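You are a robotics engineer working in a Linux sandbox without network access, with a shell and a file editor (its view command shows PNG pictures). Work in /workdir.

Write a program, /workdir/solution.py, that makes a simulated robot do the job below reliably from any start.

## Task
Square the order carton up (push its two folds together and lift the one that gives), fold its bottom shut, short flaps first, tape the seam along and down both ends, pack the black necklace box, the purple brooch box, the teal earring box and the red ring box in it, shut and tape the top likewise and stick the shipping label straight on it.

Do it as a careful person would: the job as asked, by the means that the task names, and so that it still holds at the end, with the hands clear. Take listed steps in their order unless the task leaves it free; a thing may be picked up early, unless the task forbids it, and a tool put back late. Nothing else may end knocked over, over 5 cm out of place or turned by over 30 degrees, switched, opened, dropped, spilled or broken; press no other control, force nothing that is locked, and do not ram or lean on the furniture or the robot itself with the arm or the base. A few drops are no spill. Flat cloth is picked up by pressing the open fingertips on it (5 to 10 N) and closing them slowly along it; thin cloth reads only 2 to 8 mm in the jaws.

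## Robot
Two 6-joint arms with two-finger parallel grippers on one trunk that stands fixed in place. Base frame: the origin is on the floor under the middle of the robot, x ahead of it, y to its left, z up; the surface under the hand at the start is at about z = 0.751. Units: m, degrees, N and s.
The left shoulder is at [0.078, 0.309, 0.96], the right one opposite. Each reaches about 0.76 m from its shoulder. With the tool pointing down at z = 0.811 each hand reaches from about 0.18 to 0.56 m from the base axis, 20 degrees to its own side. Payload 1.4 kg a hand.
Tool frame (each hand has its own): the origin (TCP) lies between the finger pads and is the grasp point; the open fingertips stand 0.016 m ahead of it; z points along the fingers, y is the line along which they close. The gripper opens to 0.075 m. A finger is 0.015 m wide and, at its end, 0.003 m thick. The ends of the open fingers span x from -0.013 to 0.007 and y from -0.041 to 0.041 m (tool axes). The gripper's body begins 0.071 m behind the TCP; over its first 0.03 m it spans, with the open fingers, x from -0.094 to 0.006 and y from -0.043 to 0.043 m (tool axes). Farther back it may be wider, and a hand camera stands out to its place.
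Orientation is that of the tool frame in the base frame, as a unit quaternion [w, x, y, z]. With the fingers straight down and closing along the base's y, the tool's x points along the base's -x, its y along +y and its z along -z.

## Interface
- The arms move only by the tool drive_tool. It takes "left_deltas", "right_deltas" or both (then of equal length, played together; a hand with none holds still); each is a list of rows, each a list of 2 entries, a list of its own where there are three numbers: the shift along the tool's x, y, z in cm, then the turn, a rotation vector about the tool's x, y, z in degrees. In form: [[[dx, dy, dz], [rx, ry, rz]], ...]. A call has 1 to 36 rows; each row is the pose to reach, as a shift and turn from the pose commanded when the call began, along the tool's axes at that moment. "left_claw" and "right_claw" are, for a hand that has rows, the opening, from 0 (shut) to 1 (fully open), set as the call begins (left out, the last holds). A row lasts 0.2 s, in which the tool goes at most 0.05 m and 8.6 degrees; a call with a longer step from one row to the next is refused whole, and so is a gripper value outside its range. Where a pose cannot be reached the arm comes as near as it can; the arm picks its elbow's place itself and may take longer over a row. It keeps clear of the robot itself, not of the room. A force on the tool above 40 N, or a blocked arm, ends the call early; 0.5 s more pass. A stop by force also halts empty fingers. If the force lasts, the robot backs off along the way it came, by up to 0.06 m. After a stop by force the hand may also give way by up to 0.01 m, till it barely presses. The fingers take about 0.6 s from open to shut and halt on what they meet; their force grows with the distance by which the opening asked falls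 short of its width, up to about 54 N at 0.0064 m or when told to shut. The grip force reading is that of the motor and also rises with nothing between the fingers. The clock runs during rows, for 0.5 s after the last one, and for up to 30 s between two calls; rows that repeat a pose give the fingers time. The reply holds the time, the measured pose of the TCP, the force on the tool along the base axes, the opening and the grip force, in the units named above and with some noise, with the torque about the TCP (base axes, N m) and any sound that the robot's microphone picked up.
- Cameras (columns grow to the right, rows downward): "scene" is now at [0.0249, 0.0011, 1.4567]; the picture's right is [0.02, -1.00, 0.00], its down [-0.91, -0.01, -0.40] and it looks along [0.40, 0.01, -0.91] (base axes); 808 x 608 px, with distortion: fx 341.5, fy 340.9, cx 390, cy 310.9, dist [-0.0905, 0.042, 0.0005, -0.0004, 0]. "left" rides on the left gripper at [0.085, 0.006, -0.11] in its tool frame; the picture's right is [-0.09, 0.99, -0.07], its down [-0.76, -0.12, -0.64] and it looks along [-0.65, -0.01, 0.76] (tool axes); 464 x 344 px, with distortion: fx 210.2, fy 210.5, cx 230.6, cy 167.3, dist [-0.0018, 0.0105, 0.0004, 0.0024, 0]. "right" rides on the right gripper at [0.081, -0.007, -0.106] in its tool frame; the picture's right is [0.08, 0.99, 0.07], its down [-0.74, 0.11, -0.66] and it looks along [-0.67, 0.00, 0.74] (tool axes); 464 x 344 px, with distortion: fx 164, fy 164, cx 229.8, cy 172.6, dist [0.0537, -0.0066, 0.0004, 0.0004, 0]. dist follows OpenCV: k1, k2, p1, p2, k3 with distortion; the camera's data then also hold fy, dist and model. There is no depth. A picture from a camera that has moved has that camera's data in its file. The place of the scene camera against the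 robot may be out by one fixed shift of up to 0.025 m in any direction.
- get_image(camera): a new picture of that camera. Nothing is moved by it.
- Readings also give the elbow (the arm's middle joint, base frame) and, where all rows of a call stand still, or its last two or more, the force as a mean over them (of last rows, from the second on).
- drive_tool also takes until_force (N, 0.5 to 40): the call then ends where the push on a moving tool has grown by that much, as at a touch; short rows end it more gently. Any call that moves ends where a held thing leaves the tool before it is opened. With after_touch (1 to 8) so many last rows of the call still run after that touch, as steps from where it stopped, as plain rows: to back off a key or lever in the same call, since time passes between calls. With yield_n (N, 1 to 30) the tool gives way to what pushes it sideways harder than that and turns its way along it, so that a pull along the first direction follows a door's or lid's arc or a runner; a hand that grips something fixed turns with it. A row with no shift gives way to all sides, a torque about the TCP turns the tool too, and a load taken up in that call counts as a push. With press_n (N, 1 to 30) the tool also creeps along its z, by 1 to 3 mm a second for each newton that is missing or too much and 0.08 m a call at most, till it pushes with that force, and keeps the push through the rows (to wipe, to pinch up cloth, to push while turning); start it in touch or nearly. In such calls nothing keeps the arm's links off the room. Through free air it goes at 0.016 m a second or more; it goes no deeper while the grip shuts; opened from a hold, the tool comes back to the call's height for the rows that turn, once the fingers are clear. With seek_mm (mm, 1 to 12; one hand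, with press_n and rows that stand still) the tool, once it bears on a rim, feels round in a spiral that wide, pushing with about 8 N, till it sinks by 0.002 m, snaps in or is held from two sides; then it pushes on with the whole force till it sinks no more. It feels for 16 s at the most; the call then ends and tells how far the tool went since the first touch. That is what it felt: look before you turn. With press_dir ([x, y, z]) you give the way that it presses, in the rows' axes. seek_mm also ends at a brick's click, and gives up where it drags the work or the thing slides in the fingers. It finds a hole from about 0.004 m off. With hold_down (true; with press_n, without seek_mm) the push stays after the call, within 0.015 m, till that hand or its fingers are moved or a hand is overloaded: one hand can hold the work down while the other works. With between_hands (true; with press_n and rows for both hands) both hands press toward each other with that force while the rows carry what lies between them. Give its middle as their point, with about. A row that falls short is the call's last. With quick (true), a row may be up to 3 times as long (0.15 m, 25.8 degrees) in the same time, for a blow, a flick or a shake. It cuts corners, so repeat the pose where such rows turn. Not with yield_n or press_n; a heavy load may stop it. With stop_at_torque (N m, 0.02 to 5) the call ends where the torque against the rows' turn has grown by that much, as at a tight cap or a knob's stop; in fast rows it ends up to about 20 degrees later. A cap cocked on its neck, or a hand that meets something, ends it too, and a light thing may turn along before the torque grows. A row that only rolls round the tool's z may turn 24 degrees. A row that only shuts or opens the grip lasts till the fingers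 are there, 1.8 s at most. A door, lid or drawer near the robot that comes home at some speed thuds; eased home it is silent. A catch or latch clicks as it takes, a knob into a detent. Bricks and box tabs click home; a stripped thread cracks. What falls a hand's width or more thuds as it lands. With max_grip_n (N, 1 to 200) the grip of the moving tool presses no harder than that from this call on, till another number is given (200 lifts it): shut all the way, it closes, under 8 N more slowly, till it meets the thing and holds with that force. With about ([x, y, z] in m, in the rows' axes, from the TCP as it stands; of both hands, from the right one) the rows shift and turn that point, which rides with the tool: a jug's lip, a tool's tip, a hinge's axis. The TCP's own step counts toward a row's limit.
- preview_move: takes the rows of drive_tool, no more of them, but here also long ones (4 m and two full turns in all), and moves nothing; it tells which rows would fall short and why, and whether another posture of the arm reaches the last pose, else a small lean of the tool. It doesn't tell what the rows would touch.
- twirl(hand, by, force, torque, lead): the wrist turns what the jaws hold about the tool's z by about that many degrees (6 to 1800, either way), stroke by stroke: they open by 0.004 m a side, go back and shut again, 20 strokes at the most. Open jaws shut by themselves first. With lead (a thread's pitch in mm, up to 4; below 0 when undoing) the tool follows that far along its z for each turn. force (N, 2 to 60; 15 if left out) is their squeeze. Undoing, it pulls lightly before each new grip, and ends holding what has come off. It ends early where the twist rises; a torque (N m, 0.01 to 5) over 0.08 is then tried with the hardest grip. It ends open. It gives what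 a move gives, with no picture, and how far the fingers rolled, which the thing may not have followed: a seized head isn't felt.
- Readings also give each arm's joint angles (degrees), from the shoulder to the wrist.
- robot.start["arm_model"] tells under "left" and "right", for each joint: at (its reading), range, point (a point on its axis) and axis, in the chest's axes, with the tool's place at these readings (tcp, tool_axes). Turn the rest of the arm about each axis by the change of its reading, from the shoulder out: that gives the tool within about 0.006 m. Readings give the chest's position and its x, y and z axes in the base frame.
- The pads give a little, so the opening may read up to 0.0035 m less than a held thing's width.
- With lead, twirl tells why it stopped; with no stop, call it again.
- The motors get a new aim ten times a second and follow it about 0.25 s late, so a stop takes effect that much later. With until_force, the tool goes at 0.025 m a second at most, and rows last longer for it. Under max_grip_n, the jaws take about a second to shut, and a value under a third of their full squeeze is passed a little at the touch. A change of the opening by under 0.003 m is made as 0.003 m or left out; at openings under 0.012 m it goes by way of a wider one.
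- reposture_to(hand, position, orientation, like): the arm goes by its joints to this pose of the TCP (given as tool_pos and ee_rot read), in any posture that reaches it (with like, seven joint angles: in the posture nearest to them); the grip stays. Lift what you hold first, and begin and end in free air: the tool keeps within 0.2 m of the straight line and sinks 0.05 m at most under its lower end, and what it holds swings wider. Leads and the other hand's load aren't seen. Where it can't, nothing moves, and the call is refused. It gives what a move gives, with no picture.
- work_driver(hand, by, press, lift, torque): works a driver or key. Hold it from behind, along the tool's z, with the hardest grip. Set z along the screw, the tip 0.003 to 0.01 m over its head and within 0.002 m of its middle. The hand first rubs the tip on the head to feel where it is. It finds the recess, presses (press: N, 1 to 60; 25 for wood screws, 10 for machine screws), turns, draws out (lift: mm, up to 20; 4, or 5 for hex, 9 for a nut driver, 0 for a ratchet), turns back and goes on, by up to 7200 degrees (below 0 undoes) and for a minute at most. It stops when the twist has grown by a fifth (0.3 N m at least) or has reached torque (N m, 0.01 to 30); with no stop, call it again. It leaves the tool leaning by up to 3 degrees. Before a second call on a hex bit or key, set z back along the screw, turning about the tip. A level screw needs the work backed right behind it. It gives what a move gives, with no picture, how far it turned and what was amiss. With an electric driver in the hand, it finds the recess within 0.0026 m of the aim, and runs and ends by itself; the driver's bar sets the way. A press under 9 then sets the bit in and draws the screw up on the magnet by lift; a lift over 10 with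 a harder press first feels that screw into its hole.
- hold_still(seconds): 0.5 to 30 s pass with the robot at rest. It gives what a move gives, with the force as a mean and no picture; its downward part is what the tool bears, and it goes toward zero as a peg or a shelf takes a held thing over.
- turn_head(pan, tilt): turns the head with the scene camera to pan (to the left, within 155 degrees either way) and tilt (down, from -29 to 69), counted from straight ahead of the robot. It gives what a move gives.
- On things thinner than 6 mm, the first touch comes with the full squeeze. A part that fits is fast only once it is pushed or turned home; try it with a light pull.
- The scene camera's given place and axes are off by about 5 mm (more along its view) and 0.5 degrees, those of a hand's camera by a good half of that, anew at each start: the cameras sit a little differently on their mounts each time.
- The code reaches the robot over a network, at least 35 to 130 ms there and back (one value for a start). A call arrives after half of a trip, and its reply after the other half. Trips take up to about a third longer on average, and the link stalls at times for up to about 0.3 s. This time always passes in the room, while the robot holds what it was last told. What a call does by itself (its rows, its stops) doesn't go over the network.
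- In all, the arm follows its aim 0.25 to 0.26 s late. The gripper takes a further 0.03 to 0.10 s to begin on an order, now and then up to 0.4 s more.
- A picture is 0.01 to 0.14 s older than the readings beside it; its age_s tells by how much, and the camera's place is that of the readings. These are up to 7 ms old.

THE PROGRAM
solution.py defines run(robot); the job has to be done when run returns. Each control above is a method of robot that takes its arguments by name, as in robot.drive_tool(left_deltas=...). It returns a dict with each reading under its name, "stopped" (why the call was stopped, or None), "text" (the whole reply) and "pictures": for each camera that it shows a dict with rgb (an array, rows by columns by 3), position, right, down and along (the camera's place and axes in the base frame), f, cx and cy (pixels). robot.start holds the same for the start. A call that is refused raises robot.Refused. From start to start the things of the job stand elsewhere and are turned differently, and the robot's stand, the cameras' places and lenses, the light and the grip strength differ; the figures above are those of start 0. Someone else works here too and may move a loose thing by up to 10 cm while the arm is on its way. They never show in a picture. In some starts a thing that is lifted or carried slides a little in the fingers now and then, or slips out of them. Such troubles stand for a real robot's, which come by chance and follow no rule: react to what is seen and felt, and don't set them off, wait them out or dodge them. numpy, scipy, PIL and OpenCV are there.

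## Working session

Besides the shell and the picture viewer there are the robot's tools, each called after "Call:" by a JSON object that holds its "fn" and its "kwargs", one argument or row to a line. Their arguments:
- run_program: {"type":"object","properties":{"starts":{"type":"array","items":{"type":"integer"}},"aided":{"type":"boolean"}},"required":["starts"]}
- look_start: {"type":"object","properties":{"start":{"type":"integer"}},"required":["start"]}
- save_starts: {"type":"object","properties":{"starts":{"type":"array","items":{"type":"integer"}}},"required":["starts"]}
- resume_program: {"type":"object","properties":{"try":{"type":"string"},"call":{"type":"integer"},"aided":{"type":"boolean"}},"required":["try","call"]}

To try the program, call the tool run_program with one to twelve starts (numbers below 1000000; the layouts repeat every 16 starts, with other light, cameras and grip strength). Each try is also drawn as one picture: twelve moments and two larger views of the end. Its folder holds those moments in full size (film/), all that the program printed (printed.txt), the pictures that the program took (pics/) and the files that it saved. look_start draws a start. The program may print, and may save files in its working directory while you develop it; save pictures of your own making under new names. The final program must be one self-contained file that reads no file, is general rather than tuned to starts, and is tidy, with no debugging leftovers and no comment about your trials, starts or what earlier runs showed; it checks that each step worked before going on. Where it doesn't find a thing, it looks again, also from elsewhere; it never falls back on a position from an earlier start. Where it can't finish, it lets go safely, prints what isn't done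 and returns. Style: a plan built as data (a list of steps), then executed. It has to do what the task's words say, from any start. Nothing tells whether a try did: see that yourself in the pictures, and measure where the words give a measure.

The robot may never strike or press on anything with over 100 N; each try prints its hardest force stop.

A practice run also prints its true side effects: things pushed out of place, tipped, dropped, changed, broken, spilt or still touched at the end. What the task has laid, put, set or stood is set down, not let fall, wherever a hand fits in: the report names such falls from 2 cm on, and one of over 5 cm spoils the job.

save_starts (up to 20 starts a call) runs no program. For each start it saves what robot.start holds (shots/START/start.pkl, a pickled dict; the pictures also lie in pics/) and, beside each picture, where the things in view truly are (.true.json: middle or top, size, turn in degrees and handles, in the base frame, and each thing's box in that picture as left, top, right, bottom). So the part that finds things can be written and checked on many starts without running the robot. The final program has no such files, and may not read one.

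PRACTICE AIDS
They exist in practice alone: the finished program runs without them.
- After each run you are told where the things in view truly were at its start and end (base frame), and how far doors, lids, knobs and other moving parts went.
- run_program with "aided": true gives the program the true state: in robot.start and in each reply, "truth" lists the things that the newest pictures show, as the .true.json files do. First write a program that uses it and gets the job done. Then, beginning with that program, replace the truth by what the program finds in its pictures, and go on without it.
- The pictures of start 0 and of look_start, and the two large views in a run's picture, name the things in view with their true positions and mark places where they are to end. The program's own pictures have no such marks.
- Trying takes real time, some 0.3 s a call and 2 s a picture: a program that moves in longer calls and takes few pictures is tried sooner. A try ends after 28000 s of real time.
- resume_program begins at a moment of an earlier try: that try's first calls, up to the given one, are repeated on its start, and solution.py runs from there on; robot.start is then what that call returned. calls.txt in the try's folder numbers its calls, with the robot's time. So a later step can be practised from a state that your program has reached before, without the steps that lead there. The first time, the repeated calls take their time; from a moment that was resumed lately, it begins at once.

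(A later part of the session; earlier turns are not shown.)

Call:
{"fn": "run_program", "kwargs": {
  "starts": [16,17,18,19,20,21,22,23],
  "aided": true
}}

```text
start 16: the program ran to its end; ended at 39 s after 43 calls; force stops 0; side effects: none; picture: runs/060_start16/film.png
truly, at the start (base frame, m): order carton middle [0.407, -0.197, 0.753], turned -122.0 degrees; black necklace box middle [0.35, 0.165, 0.765], turned 89.0 degrees; order carton inside top [0.371, -0.175, 0.827], turned -122.0 degrees; purple brooch box middle [0.334, 0.034, 0.767], turned 172.0 degrees; teal earring box middle [0.469, 0.064, 0.766], turned -102.0 degrees; red ring box middle [0.47, 0.169, 0.771], turned -96.0 degrees; shipping label middle [0.589, 0.061, 0.826], turned -97.0 degrees; order carton back bottom flap middle [0.259, -0.276, 0.761], turned to 0.0 degrees (shut 90.0, open 0.0); order carton back wall middle [0.331, -0.321, 0.761], turned to 178.0 degrees (shut 90.0, open 0.0); order carton front bottom flap middle [0.335, -0.153, 0.753], turned to 0.0 degrees (shut 90.0, open 0.0); order carton left bottom flap middle [0.355, -0.127, 0.759], turned to 0.0 degrees (shut 90.0, open 0.0); order carton left wall middle [0.424, -0.169, 0.759], turned to 2.0 degrees (shut 90.0, open 0.0); order carton back top flap middle [0.403, -0.365, 0.761], turned to 0.0 degrees (shut 90.0, open 0.0); order carton front top flap middle [0.479, -0.241, 0.753], turned to 0.0 degrees (shut 90.0, open 0.0); order carton left top flap middle [0.493, -0.212, 0.759], turned to 0.0 degrees (shut 90.0, open 0.0); label feeder middle [0.615, 0.058, 0.789], turned -97.0 degrees
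truly, at the end (base frame, m): order carton middle [0.407, -0.197, 0.753], turned -122.0 degrees; teal earring box middle [0.469, 0.064, 0.766], turned -102.0 degrees; red ring box middle [0.47, 0.169, 0.771], turned -96.0 degrees; shipping label middle [0.589, 0.061, 0.826], turned -97.0 degrees; red tape gun middle [0.433, -0.507, 0.78], turned 7.0 degrees; order carton right wall middle [0.314, -0.348, 0.755], turned to 2.0 degrees (shut 90.0, open 0.0); order carton right top flap middle [0.383, -0.391, 0.755], turned to -0.0 degrees (shut 90.0, open 0.0); order carton back wall middle [0.331, -0.321, 0.761], turned to 178.0 degrees (shut 90.0, open 0.0); order carton back top flap middle [0.403, -0.365, 0.761], turned to 0.0 degrees (shut 90.0, open 0.0); order slip middle [0.59, 0.346, 0.752], turned -51.0 degrees; flower brooch middle [0.607, 0.462, 0.756], turned 173.0 degrees; bracelet sleeve middle [0.523, -0.737, 0.757], turned -97.0 degrees; bead bracelet middle [0.639, 0.559, 0.757]; order carton front top flap middle [0.479, -0.241, 0.753], turned to 0.0 degrees (shut 90.0, open 0.0)
truly, parts that move: order carton back bottom flap turns from 90 (shut) to 0 (open) degrees: 0 at the start, 0 to 0 on the way, 0 at the end; order carton back wall turns from 90 (shut) to 0 (open) degrees: 178 at the start, 178 to 178 on the way, 178 at the end; order carton front bottom flap turns from 90 (shut) to 0 (open) degrees: 0 at the start, 0 to 0 on the way, 0 at the end; order carton left bottom flap turns from 90 (shut) to 0 (open) degrees: 0 at the start, 0 to 0 on the way, 0 at the end; order carton left wall turns from 90 (shut) to 0 (open) degrees: 2 at the start, 2 to 2 on the way, 2 at the end; order carton back top flap turns from 90 (shut) to 0 (open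) degrees: 0 at the start, 0 to 0 on the way, 0 at the end; order carton front top flap turns from 90 (shut) to 0 (open) degrees: 0 at the start, 0 to 0 on the way, 0 at the end; order carton left top flap turns from 90 (shut) to 0 (open) degrees: 0 at the start, 0 to 0 on the way, 0 at the end

start 17: the program ran to its end; ended at 40 s after 43 calls; force stops 0; side effects: none; picture: runs/060_start17/film.png
truly, at the start (base frame, m): order carton middle [0.395, -0.194, 0.748], turned -89.0 degrees; black necklace box middle [0.345, 0.16, 0.76], turned -179.0 degrees; order carton inside top [0.353, -0.194, 0.822], turned -89.0 degrees; purple brooch box middle [0.308, 0.044, 0.762], turned -125.0 degrees; teal earring box middle [0.43, 0.061, 0.761], turned -117.0 degrees; red ring box middle [0.457, 0.141, 0.766], turned -132.0 degrees; shipping label middle [0.533, 0.03, 0.822], turned -90.0 degrees; order carton left wall middle [0.395, -0.161, 0.754], turned to 2.0 degrees (shut 90.0, open 0.0); order carton front bottom flap middle [0.311, -0.195, 0.748], turned to 0.0 degrees (shut 90.0, open 0.0); order carton left bottom flap middle [0.314, -0.162, 0.754], turned to 0.0 degrees (shut 90.0, open 0.0); order carton back wall middle [0.397, -0.339, 0.756], turned to 178.0 degrees (shut 90.0, open 0.0); order carton back bottom flap middle [0.313, -0.34, 0.756], turned to 0.0 degrees (shut 90.0, open 0.0); order carton left top flap middle [0.475, -0.16, 0.754], turned to 0.0 degrees (shut 90.0, open 0.0); order carton front top flap middle [0.479, -0.193, 0.748], turned to 0.0 degrees (shut 90.0, open 0.0); order carton back top flap middle [0.481, -0.337, 0.756], turned to 0.0 degrees (shut 90.0, open 0.0); flower brooch middle [0.569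, 0.436, 0.751], turned 174.0 degrees
truly, at the end (base frame, m): teal earring box middle [0.43, 0.061, 0.761], turned -117.0 degrees; red ring box middle [0.457, 0.141, 0.766], turned -132.0 degrees; shipping label middle [0.533, 0.03, 0.822], turned -90.0 degrees; order carton back bottom flap middle [0.313, -0.34, 0.756], turned to 0.0 degrees (shut 90.0, open 0.0); red tape gun middle [0.447, -0.514, 0.775], turned 19.0 degrees; order carton back wall middle [0.397, -0.339, 0.756], turned to 178.0 degrees (shut 90.0, open 0.0); flower brooch middle [0.569, 0.436, 0.751], turned 174.0 degrees; order slip middle [0.569, 0.321, 0.747], turned -91.0 degrees; order carton back top flap middle [0.481, -0.337, 0.756], turned to 0.0 degrees (shut 90.0, open 0.0); bead bracelet middle [0.599, 0.534, 0.753]; bracelet sleeve middle [0.506, -0.763, 0.752], turned -96.0 degrees; gift box lid middle [0.698, 0.419, 0.773], turned 177.0 degrees
truly, parts that move: order carton left wall turns from 90 (shut) to 0 (open) degrees: 2 at the start, 2 to 2 on the way, 2 at the end; order carton front bottom flap turns from 90 (shut) to 0 (open) degrees: 0 at the start, 0 to 0 on the way, 0 at the end; order carton left bottom flap turns from 90 (shut) to 0 (open) degrees: 0 at the start, 0 to 0 on the way, 0 at the end; order carton back wall turns from 90 (shut) to 0 (open) degrees: 178 at the start, 178 to 178 on the way, 178 at the end; order carton back bottom flap turns from 90 (shut) to 0 (open) degrees: 0 at the start, 0 to 0 on the way, 0 at the end; order carton left top flap turns from 90 (shut) to 0 (open) degrees: 0 at the start, 0 to 0 on the way, 0 at the end; order carton front top flap turns from 90 (shut) to 0 (open) degrees: 0 at the start, 0 to 0 on the way,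 0 at the end; order carton back top flap turns from 90 (shut) to 0 (open) degrees: 0 at the start, 0 to 0 on the way, 0 at the end

start 18: the program ran to its end; ended at 38 s after 43 calls; force stops 0; side effects: none; picture: runs/060_start18/film.png
truly, at the start (base frame, m): order carton middle [0.402, -0.263, 0.756], turned -14.0 degrees; black necklace box middle [0.342, 0.07, 0.769], turned -110.0 degrees; order carton inside top [0.392, -0.304, 0.83], turned -14.0 degrees; purple brooch box middle [0.332, -0.029, 0.771], turned 73.0 degrees; teal earring box middle [0.425, -0.071, 0.77], turned -86.0 degrees; red ring box middle [0.472, 0.055, 0.775], turned -76.0 degrees; shipping label middle [0.575, -0.05, 0.83], turned -101.0 degrees; order carton left bottom flap middle [0.351, -0.333, 0.762], turned to 0.0 degrees (shut 90.0, open 0.0); order carton front bottom flap middle [0.381, -0.345, 0.756], turned to 0.0 degrees (shut 90.0, open 0.0); order carton left wall middle [0.37, -0.255, 0.762], turned to 2.0 degrees (shut 90.0, open 0.0); order carton back bottom flap middle [0.522, -0.379, 0.765], turned to 0.0 degrees (shut 90.0, open 0.0); red tape gun middle [0.427, -0.609, 0.784], turned 11.0 degrees; order carton left top flap middle [0.389, -0.177, 0.762], turned to 0.0 degrees (shut 90.0, open 0.0); order carton back wall middle [0.542, -0.298, 0.765], turned to 178.0 degrees (shut 90.0, open 0.0); order carton front top flap middle [0.422, -0.181, 0.756], turned to 0.0 degrees (shut 90.0, open 0.0); flower brooch middle [0.557, 0.351, 0.76], turned 176.0 degrees
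truly, at the end (base frame, m): order carton inside top [0.392, -0.304, 0.83], turned -14.0 degrees; red ring box middle [0.472, 0.055, 0.775], turned -76.0 degrees; shipping label middle [0.575, -0.05, 0.83], turned -101.0 degrees; red tape gun middle [0.427, -0.609, 0.784], turned 11.0 degrees; order carton left bottom flap middle [0.351, -0.333, 0.762], turned to 0.0 degrees (shut 90.0, open 0.0); order carton front bottom flap middle [0.381, -0.345, 0.756], turned to 0.0 degrees (shut 90.0, open 0.0); flower brooch middle [0.557, 0.351, 0.76], turned 176.0 degrees; bead bracelet middle [0.583, 0.449, 0.761]; order carton left wall middle [0.37, -0.255, 0.762], turned to 2.0 degrees (shut 90.0, open 0.0); order carton back bottom flap middle [0.522, -0.379, 0.765], turned to 0.0 degrees (shut 90.0, open 0.0); order slip middle [0.557, 0.229, 0.755], turned -62.0 degrees; order carton back wall middle [0.542, -0.298, 0.765], turned to 178.0 degrees (shut 90.0, open 0.0); gift box lid middle [0.686, 0.337, 0.782], turned 179.0 degrees; order carton front top flap middle [0.422, -0.181, 0.756], turned to 0.0 degrees (shut 90.0, open 0.0)
truly, parts that move: order carton left bottom flap turns from 90 (shut) to 0 (open) degrees: 0 at the start, 0 to 0 on the way, 0 at the end; order carton front bottom flap turns from 90 (shut) to 0 (open) degrees: 0 at the start, 0 to 0 on the way, 0 at the end; order carton left wall turns from 90 (shut) to 0 (open) degrees: 2 at the start, 2 to 2 on the way, 2 at the end; order carton back bottom flap turns from 90 (shut) to 0 (open) degrees: 0 at the start, 0 to 0 on the way, 0 at the end; order carton left top flap turns from 90 (shut) to 0 (open) degrees: 0 at the start, 0 to 0 on the way, 0 at the end; order carton back wall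 turns from 90 (shut) to 0 (open) degrees: 178 at the start, 178 to 178 on the way, 178 at the end; order carton front top flap turns from 90 (shut) to 0 (open) degrees: 0 at the start, 0 to 0 on the way, 0 at the end; order carton back top flap turns from 90 (shut) to 0 (open) degrees: 0 at the start, 0 to 0 on the way, 0 at the end

start 19: the program ran to its end; ended at 36 s after 43 calls; force stops 0; side effects: none; picture: runs/060_start19/film.png
truly, at the start (base frame, m): order carton middle [0.466, -0.129, 0.746], turned -87.0 degrees; black necklace box middle [0.392, 0.201, 0.759], turned -120.0 degrees; order carton inside top [0.424, -0.131, 0.82], turned -87.0 degrees; purple brooch box middle [0.351, 0.082, 0.761], turned -90.0 degrees; teal earring box middle [0.457, 0.096, 0.76], turned -101.0 degrees; red ring box middle [0.498, 0.204, 0.765], turned -83.0 degrees; shipping label middle [0.595, 0.101, 0.82], turned -95.0 degrees; order carton left bottom flap middle [0.384, -0.101, 0.752], turned to 0.0 degrees (shut 90.0, open 0.0); order carton front bottom flap middle [0.382, -0.133, 0.746], turned to 0.0 degrees (shut 90.0, open 0.0); order carton left wall middle [0.465, -0.097, 0.752], turned to 2.0 degrees (shut 90.0, open 0.0); order carton back bottom flap middle [0.389, -0.278, 0.755], turned to 0.0 degrees (shut 90.0, open 0.0); order carton back wall middle [0.473, -0.274, 0.755], turned to 178.0 degrees (shut 90.0, open 0.0); order carton left top flap middle [0.545, -0.093, 0.752], turned to 0.0 degrees (shut 90.0, open 0.0); order carton front top flap middle [0.55, -0.126, 0.746], turned to 0.0 degrees (shut 90.0, open 0.0); order carton back top flap middle [0.557, -0.27, 0.755], turned to 0.0 degrees (shut 90.0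, open 0.0); label feeder middle [0.621, 0.099, 0.782], turned -95.0 degrees
truly, at the end (base frame, m): order carton middle [0.466, -0.129, 0.746], turned -87.0 degrees; black necklace box middle [0.392, 0.201, 0.759], turned -120.0 degrees; teal earring box middle [0.457, 0.096, 0.76], turned -101.0 degrees; red ring box middle [0.498, 0.204, 0.765], turned -83.0 degrees; shipping label middle [0.595, 0.101, 0.82], turned -95.0 degrees; order carton back bottom flap middle [0.389, -0.278, 0.755], turned to 0.0 degrees (shut 90.0, open 0.0); order slip middle [0.595, 0.382, 0.745], turned -68.0 degrees; flower brooch middle [0.588, 0.503, 0.75], turned -180.0 degrees; red tape gun middle [0.553, -0.458, 0.774], turned 28.0 degrees; order carton back wall middle [0.473, -0.274, 0.755], turned to 178.0 degrees (shut 90.0, open 0.0); bead bracelet middle [0.608, 0.603, 0.751]
truly, parts that move: order carton left bottom flap turns from 90 (shut) to 0 (open) degrees: 0 at the start, 0 to 0 on the way, 0 at the end; order carton front bottom flap turns from 90 (shut) to 0 (open) degrees: 0 at the start, 0 to 0 on the way, 0 at the end; order carton left wall turns from 90 (shut) to 0 (open) degrees: 2 at the start, 2 to 2 on the way, 2 at the end; order carton back bottom flap turns from 90 (shut) to 0 (open) degrees: 0 at the start, 0 to 0 on the way, 0 at the end; order carton back wall turns from 90 (shut) to 0 (open) degrees: 178 at the start, 178 to 178 on the way, 178 at the end; order carton left top flap turns from 90 (shut) to 0 (open) degrees: 0 at the start, 0 to 0 on the way, 0 at the end; order carton front top flap turns from 90 (shut) to 0 (open) degrees: 0 at the start, 0 to 0 on the way, 0 at the end; order carton back top flap turns from 90 (shut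) to 0 (open) degrees: 0 at the start, 0 to 0 on the way, 0 at the end

start 20: the program ran to its end; ended at 41 s after 43 calls; force stops 0; side effects: none; picture: runs/060_start20/film.png
truly, at the start (base frame, m): order carton middle [0.477, -0.191, 0.746], turned -85.0 degrees; black necklace box middle [0.321, 0.123, 0.758], turned 115.0 degrees; order carton inside top [0.435, -0.195, 0.82], turned -85.0 degrees; purple brooch box middle [0.253, 0.003, 0.76], turned 168.0 degrees; teal earring box middle [0.393, 0.051, 0.759], turned -87.0 degrees; red ring box middle [0.445, 0.149, 0.764], turned -36.0 degrees; shipping label middle [0.531, 0.06, 0.82], turned -84.0 degrees; order carton front bottom flap middle [0.393, -0.199, 0.746], turned to 0.0 degrees (shut 90.0, open 0.0); order carton left bottom flap middle [0.393, -0.166, 0.752], turned to 0.0 degrees (shut 90.0, open 0.0); order carton back bottom flap middle [0.407, -0.343, 0.754], turned to 0.0 degrees (shut 90.0, open 0.0); flower brooch middle [0.46, 0.455, 0.749], turned -174.0 degrees; order carton left wall middle [0.474, -0.159, 0.752], turned to 2.0 degrees (shut 90.0, open 0.0); order slip middle [0.482, 0.333, 0.745], turned -69.0 degrees; bead bracelet middle [0.469, 0.557, 0.751]; order carton back wall middle [0.491, -0.335, 0.754], turned to 178.0 degrees (shut 90.0, open 0.0); order carton left top flap middle [0.554, -0.151, 0.752], turned to 0.0 degrees (shut 90.0, open 0.0)
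truly, at the end (base frame, m): order carton middle [0.477, -0.191, 0.746], turned -85.0 degrees; teal earring box middle [0.393, 0.051, 0.759], turned -87.0 degrees; red ring box middle [0.445, 0.149, 0.764], turned -36.0 degrees; shipping label middle [0.531, 0.06, 0.82], turned -84.0 degrees; flower brooch middle [0.46, 0.455, 0.749], turned -174.0 degrees; order slip middle [0.482, 0.333, 0.745], turned -69.0 degrees; bead bracelet middle [0.469, 0.557, 0.751]; order carton right bottom flap middle [0.413, -0.375, 0.749], turned to -0.0 degrees (shut 90.0, open 0.0); order carton back bottom flap middle [0.407, -0.343, 0.754], turned to 0.0 degrees (shut 90.0, open 0.0); red tape gun middle [0.495, -0.516, 0.773], turned 21.0 degrees; gift box lid middle [0.589, 0.464, 0.771], turned -171.0 degrees; gift box middle [0.589, 0.464, 0.759], turned -171.0 degrees; order carton back wall middle [0.491, -0.335, 0.754], turned to 178.0 degrees (shut 90.0, open 0.0); hang tag middle [0.603, 0.34, 0.745], turned -79.0 degrees; paid stamp middle [0.607, 0.581, 0.78], turned -84.0 degrees; eyelet press lever middle [0.739, 0.455, 0.999], turned to -0.0 degrees (shut 0.0, open 50.0)
truly, parts that move: order carton front bottom flap turns from 90 (shut) to 0 (open) degrees: 0 at the start, 0 to 0 on the way, 0 at the end; order carton left bottom flap turns from 90 (shut) to 0 (open) degrees: 0 at the start, 0 to 0 on the way, 0 at the end; order carton back bottom flap turns from 90 (shut) to 0 (open) degrees: 0 at the start, 0 to 0 on the way, 0 at the end; order carton left wall turns from 90 (shut) to 0 (open) degrees: 2 at the start, 2 to 2 on the way, 2 at the end; order carton back wall turns from 90 (shut) to 0 (open) degrees: 178 at the start, 178 to 178 on the way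, 178 at the end; order carton left top flap turns from 90 (shut) to 0 (open) degrees: 0 at the start, 0 to 0 on the way, 0 at the end; order carton front top flap turns from 90 (shut) to 0 (open) degrees: 0 at the start, 0 to 0 on the way, 0 at the end; eyelet press lever turns from 0 (shut) to 50 (open) degrees: -0 at the start, -0 to -0 on the way, -0 at the end

start 21: the program ran to its end; ended at 36 s after 43 calls; force stops 0; side effects: none; picture: runs/060_start21/film.png
truly, at the start (base frame, m): order carton middle [0.475, -0.264, 0.758], turned -75.0 degrees; black necklace box middle [0.454, 0.093, 0.771], turned 178.0 degrees; order carton inside top [0.435, -0.275, 0.832], turned -75.0 degrees; purple brooch box middle [0.391, -0.053, 0.773], turned -123.0 degrees; teal earring box middle [0.516, -0.046, 0.772], turned -81.0 degrees; red ring box middle [0.558, 0.049, 0.777], turned -83.0 degrees; shipping label middle [0.644, -0.043, 0.832], turned -112.0 degrees; order carton left bottom flap middle [0.389, -0.253, 0.764], turned to 0.0 degrees (shut 90.0, open 0.0); order carton front bottom flap middle [0.394, -0.286, 0.758], turned to 0.0 degrees (shut 90.0, open 0.0); order carton back bottom flap middle [0.432, -0.426, 0.767], turned to 0.0 degrees (shut 90.0, open 0.0); order carton left wall middle [0.467, -0.232, 0.764], turned to 2.0 degrees (shut 90.0, open 0.0); order carton back wall middle [0.513, -0.404, 0.767], turned to 178.0 degrees (shut 90.0, open 0.0); order carton left top flap middle [0.545, -0.211, 0.764], turned to 0.0 degrees (shut 90.0, open 0.0); order carton front top flap middle [0.557, -0.242, 0.758], turned to 0.0 degrees (shut 90.0, open 0.0); order carton back top flap middle [0.594, -0.382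, 0.767], turned to 0.0 degrees (shut 90.0, open 0.0); flower brooch middle [0.652, 0.35, 0.761], turned 176.0 degrees
truly, at the end (base frame, m): black necklace box middle [0.454, 0.093, 0.771], turned 178.0 degrees; teal earring box middle [0.516, -0.046, 0.772], turned -81.0 degrees; red ring box middle [0.558, 0.049, 0.777], turned -83.0 degrees; shipping label middle [0.644, -0.043, 0.832], turned -112.0 degrees; order carton back bottom flap middle [0.432, -0.426, 0.767], turned to 0.0 degrees (shut 90.0, open 0.0); order carton right bottom flap middle [0.444, -0.456, 0.761], turned to -0.0 degrees (shut 90.0, open 0.0); order carton front bottom flap middle [0.394, -0.286, 0.758], turned to 0.0 degrees (shut 90.0, open 0.0); order carton back wall middle [0.513, -0.404, 0.767], turned to 178.0 degrees (shut 90.0, open 0.0); red tape gun middle [0.514, -0.595, 0.786], turned 9.0 degrees; order carton left bottom flap middle [0.389, -0.253, 0.764], turned to 0.0 degrees (shut 90.0, open 0.0); flower brooch middle [0.652, 0.35, 0.761], turned 176.0 degrees; order carton left wall middle [0.467, -0.232, 0.764], turned to 2.0 degrees (shut 90.0, open 0.0); order carton back top flap middle [0.594, -0.382, 0.767], turned to 0.0 degrees (shut 90.0, open 0.0); bead bracelet middle [0.678, 0.449, 0.763]
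truly, parts that move: order carton left bottom flap turns from 90 (shut) to 0 (open) degrees: 0 at the start, 0 to 0 on the way, 0 at the end; order carton front bottom flap turns from 90 (shut) to 0 (open) degrees: 0 at the start, 0 to 0 on the way, 0 at the end; order carton back bottom flap turns from 90 (shut) to 0 (open) degrees: 0 at the start, 0 to 0 on the way, 0 at the end; order carton left wall turns from 90 (shut) to 0 (open) degrees: 2 at the start, 2 to 2 on the way, 2 at the end; order carton back wall turns from 90 (shut) to 0 (open) degrees: 178 at the start, 178 to 178 on the way, 178 at the end; order carton left top flap turns from 90 (shut) to 0 (open) degrees: 0 at the start, 0 to 0 on the way, 0 at the end; order carton front top flap turns from 90 (shut) to 0 (open) degrees: 0 at the start, 0 to 0 on the way, 0 at the end; order carton back top flap turns from 90 (shut) to 0 (open) degrees: 0 at the start, 0 to 0 on the way, 0 at the end

start 22: the program ran to its end; ended at 36 s after 43 calls; force stops 0; side effects: none; picture: runs/060_start22/film.png
truly, at the start (base frame, m): order carton middle [0.485, -0.188, 0.757], turned -92.0 degrees; black necklace box middle [0.434, 0.191, 0.77], turned -97.0 degrees; order carton inside top [0.443, -0.186, 0.831], turned -92.0 degrees; purple brooch box middle [0.436, 0.056, 0.772], turned -122.0 degrees; teal earring box middle [0.528, 0.078, 0.771], turned -124.0 degrees; red ring box middle [0.557, 0.179, 0.776], turned -98.0 degrees; shipping label middle [0.682, 0.063, 0.831], turned -100.0 degrees; order carton left bottom flap middle [0.406, -0.152, 0.763], turned to 0.0 degrees (shut 90.0, open 0.0); order carton front bottom flap middle [0.401, -0.185, 0.757],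 turned to 0.0 degrees (shut 90.0, open 0.0); order carton back bottom flap middle [0.396, -0.33, 0.766], turned to 0.0 degrees (shut 90.0, open 0.0); order carton left wall middle [0.487, -0.155, 0.763], turned to 2.0 degrees (shut 90.0, open 0.0); order carton back wall middle [0.48, -0.333, 0.766], turned to 178.0 degrees (shut 90.0, open 0.0); order carton left top flap middle [0.567, -0.158, 0.763], turned to 0.0 degrees (shut 90.0, open 0.0); order carton front top flap middle [0.57, -0.191, 0.757], turned to 0.0 degrees (shut 90.0, open 0.0); order carton back top flap middle [0.564, -0.336, 0.766], turned to 0.0 degrees (shut 90.0, open 0.0); label feeder middle [0.708, 0.059, 0.793], turned -100.0 degrees
truly, at the end (base frame, m): black necklace box middle [0.434, 0.191, 0.77], turned -97.0 degrees; purple brooch box middle [0.436, 0.056, 0.772], turned -122.0 degrees; teal earring box middle [0.528, 0.078, 0.771], turned -124.0 degrees; red ring box middle [0.557, 0.179, 0.776], turned -98.0 degrees; shipping label middle [0.682, 0.063, 0.831], turned -100.0 degrees; order carton right bottom flap middle [0.398, -0.362, 0.76], turned to -0.0 degrees (shut 90.0, open 0.0); order carton back bottom flap middle [0.396, -0.33, 0.766], turned to 0.0 degrees (shut 90.0, open 0.0); red tape gun middle [0.511, -0.512, 0.785], turned 21.0 degrees; order carton back wall middle [0.48, -0.333, 0.766], turned to 178.0 degrees (shut 90.0, open 0.0); flower brooch middle [0.667, 0.463, 0.76], turned 175.0 degrees; order carton back top flap middle [0.564, -0.336, 0.766], turned to 0.0 degrees (shut 90.0, open 0.0); order slip middle [0.663, 0.34, 0.756], turned -87.0 degrees
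truly, parts that move: order carton left bottom flap turns from 90 (shut) to 0 (open) degrees: 0 at the start, 0 to 0 on the way, 0 at the end; order carton front bottom flap turns from 90 (shut) to 0 (open) degrees: 0 at the start, 0 to 0 on the way, 0 at the end; order carton back bottom flap turns from 90 (shut) to 0 (open) degrees: 0 at the start, 0 to 0 on the way, 0 at the end; order carton left wall turns from 90 (shut) to 0 (open) degrees: 2 at the start, 2 to 2 on the way, 2 at the end; order carton back wall turns from 90 (shut) to 0 (open) degrees: 178 at the start, 178 to 178 on the way, 178 at the end; order carton left top flap turns from 90 (shut) to 0 (open) degrees: 0 at the start, 0 to 0 on the way, 0 at the end; order carton front top flap turns from 90 (shut) to 0 (open) degrees: 0 at the start, 0 to 0 on the way, 0 at the end; order carton back top flap turns from 90 (shut) to 0 (open) degrees: 0 at the start, 0 to 0 on the way, 0 at the end

start 23: the program ran to its end; ended at 37 s after 43 calls; force stops 0; side effects: none; picture: runs/060_start23/film.png
truly, at the start (base frame, m): order carton middle [0.462, -0.236, 0.755], turned -105.0 degrees; black necklace box middle [0.317, 0.195, 0.767], turned -85.0 degrees; order carton inside top [0.421, -0.225, 0.829], turned -105.0 degrees; purple brooch box middle [0.315, 0.069, 0.769], turned -83.0 degrees; teal earring box middle [0.455, 0.046, 0.768], turned -87.0 degrees; red ring box middle [0.437, 0.135, 0.773], turned -79.0 degrees; shipping label middle [0.57, 0.08, 0.829], turned -85.0 degrees; order carton left bottom flap middle [0.392, -0.183, 0.761], turned to 0.0 degrees (shut 90.0, open 0.0); order carton front bottom flap middle [0.381, -0.214, 0.755], turned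 to 0.0 degrees (shut 90.0, open 0.0); order carton back bottom flap middle [0.342, -0.353, 0.763], turned to 0.0 degrees (shut 90.0, open 0.0); order carton left wall middle [0.47, -0.204, 0.761], turned to 2.0 degrees (shut 90.0, open 0.0); order carton back wall middle [0.423, -0.376, 0.763], turned to 178.0 degrees (shut 90.0, open 0.0); order carton left top flap middle [0.548, -0.226, 0.761], turned to 0.0 degrees (shut 90.0, open 0.0); order carton front top flap middle [0.543, -0.258, 0.755], turned to 0.0 degrees (shut 90.0, open 0.0); order carton back top flap middle [0.504, -0.398, 0.763], turned to 0.0 degrees (shut 90.0, open 0.0); label feeder middle [0.596, 0.082, 0.791], turned -85.0 degrees
truly, at the end (base frame, m): order carton middle [0.462, -0.236, 0.755], turned -105.0 degrees; teal earring box middle [0.455, 0.046, 0.768], turned -87.0 degrees; red ring box middle [0.437, 0.135, 0.773], turned -79.0 degrees; shipping label middle [0.57, 0.08, 0.829], turned -85.0 degrees; order carton back bottom flap middle [0.342, -0.353, 0.763], turned to 0.0 degrees (shut 90.0, open 0.0); flower brooch middle [0.506, 0.476, 0.758], turned -175.0 degrees; order carton back wall middle [0.423, -0.376, 0.763], turned to 178.0 degrees (shut 90.0, open 0.0); order slip middle [0.523, 0.356, 0.754], turned -37.0 degrees; bead bracelet middle [0.517, 0.577, 0.759]; order carton back top flap middle [0.504, -0.398, 0.763], turned to 0.0 degrees (shut 90.0, open 0.0); gift box lid middle [0.636, 0.482, 0.78], turned -172.0 degrees; red tape gun middle [0.558, -0.504, 0.782], turned 16.0 degrees; gift box middle [0.636, 0.482, 0.768], turned -172.0 degrees; hang tag middle [0.647, 0.358, 0.754], turned -80.0 degrees; paid stamp middle [0.655, 0.599, 0.789], turned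 -85.0 degrees
truly, parts that move: order carton left bottom flap turns from 90 (shut) to 0 (open) degrees: 0 at the start, 0 to 0 on the way, 0 at the end; order carton front bottom flap turns from 90 (shut) to 0 (open) degrees: 0 at the start, 0 to 0 on the way, 0 at the end; order carton back bottom flap turns from 90 (shut) to 0 (open) degrees: 0 at the start, 0 to 0 on the way, 0 at the end; order carton left wall turns from 90 (shut) to 0 (open) degrees: 2 at the start, 2 to 2 on the way, 2 at the end; order carton back wall turns from 90 (shut) to 0 (open) degrees: 178 at the start, 178 to 178 on the way, 178 at the end; order carton left top flap turns from 90 (shut) to 0 (open) degrees: 0 at the start, 0 to 0 on the way, 0 at the end; order carton front top flap turns from 90 (shut) to 0 (open) degrees: 0 at the start, 0 to 0 on the way, 0 at the end; order carton back top flap turns from 90 (shut) to 0 (open) degrees: 0 at the start, 0 to 0 on the way, 0 at the end
```

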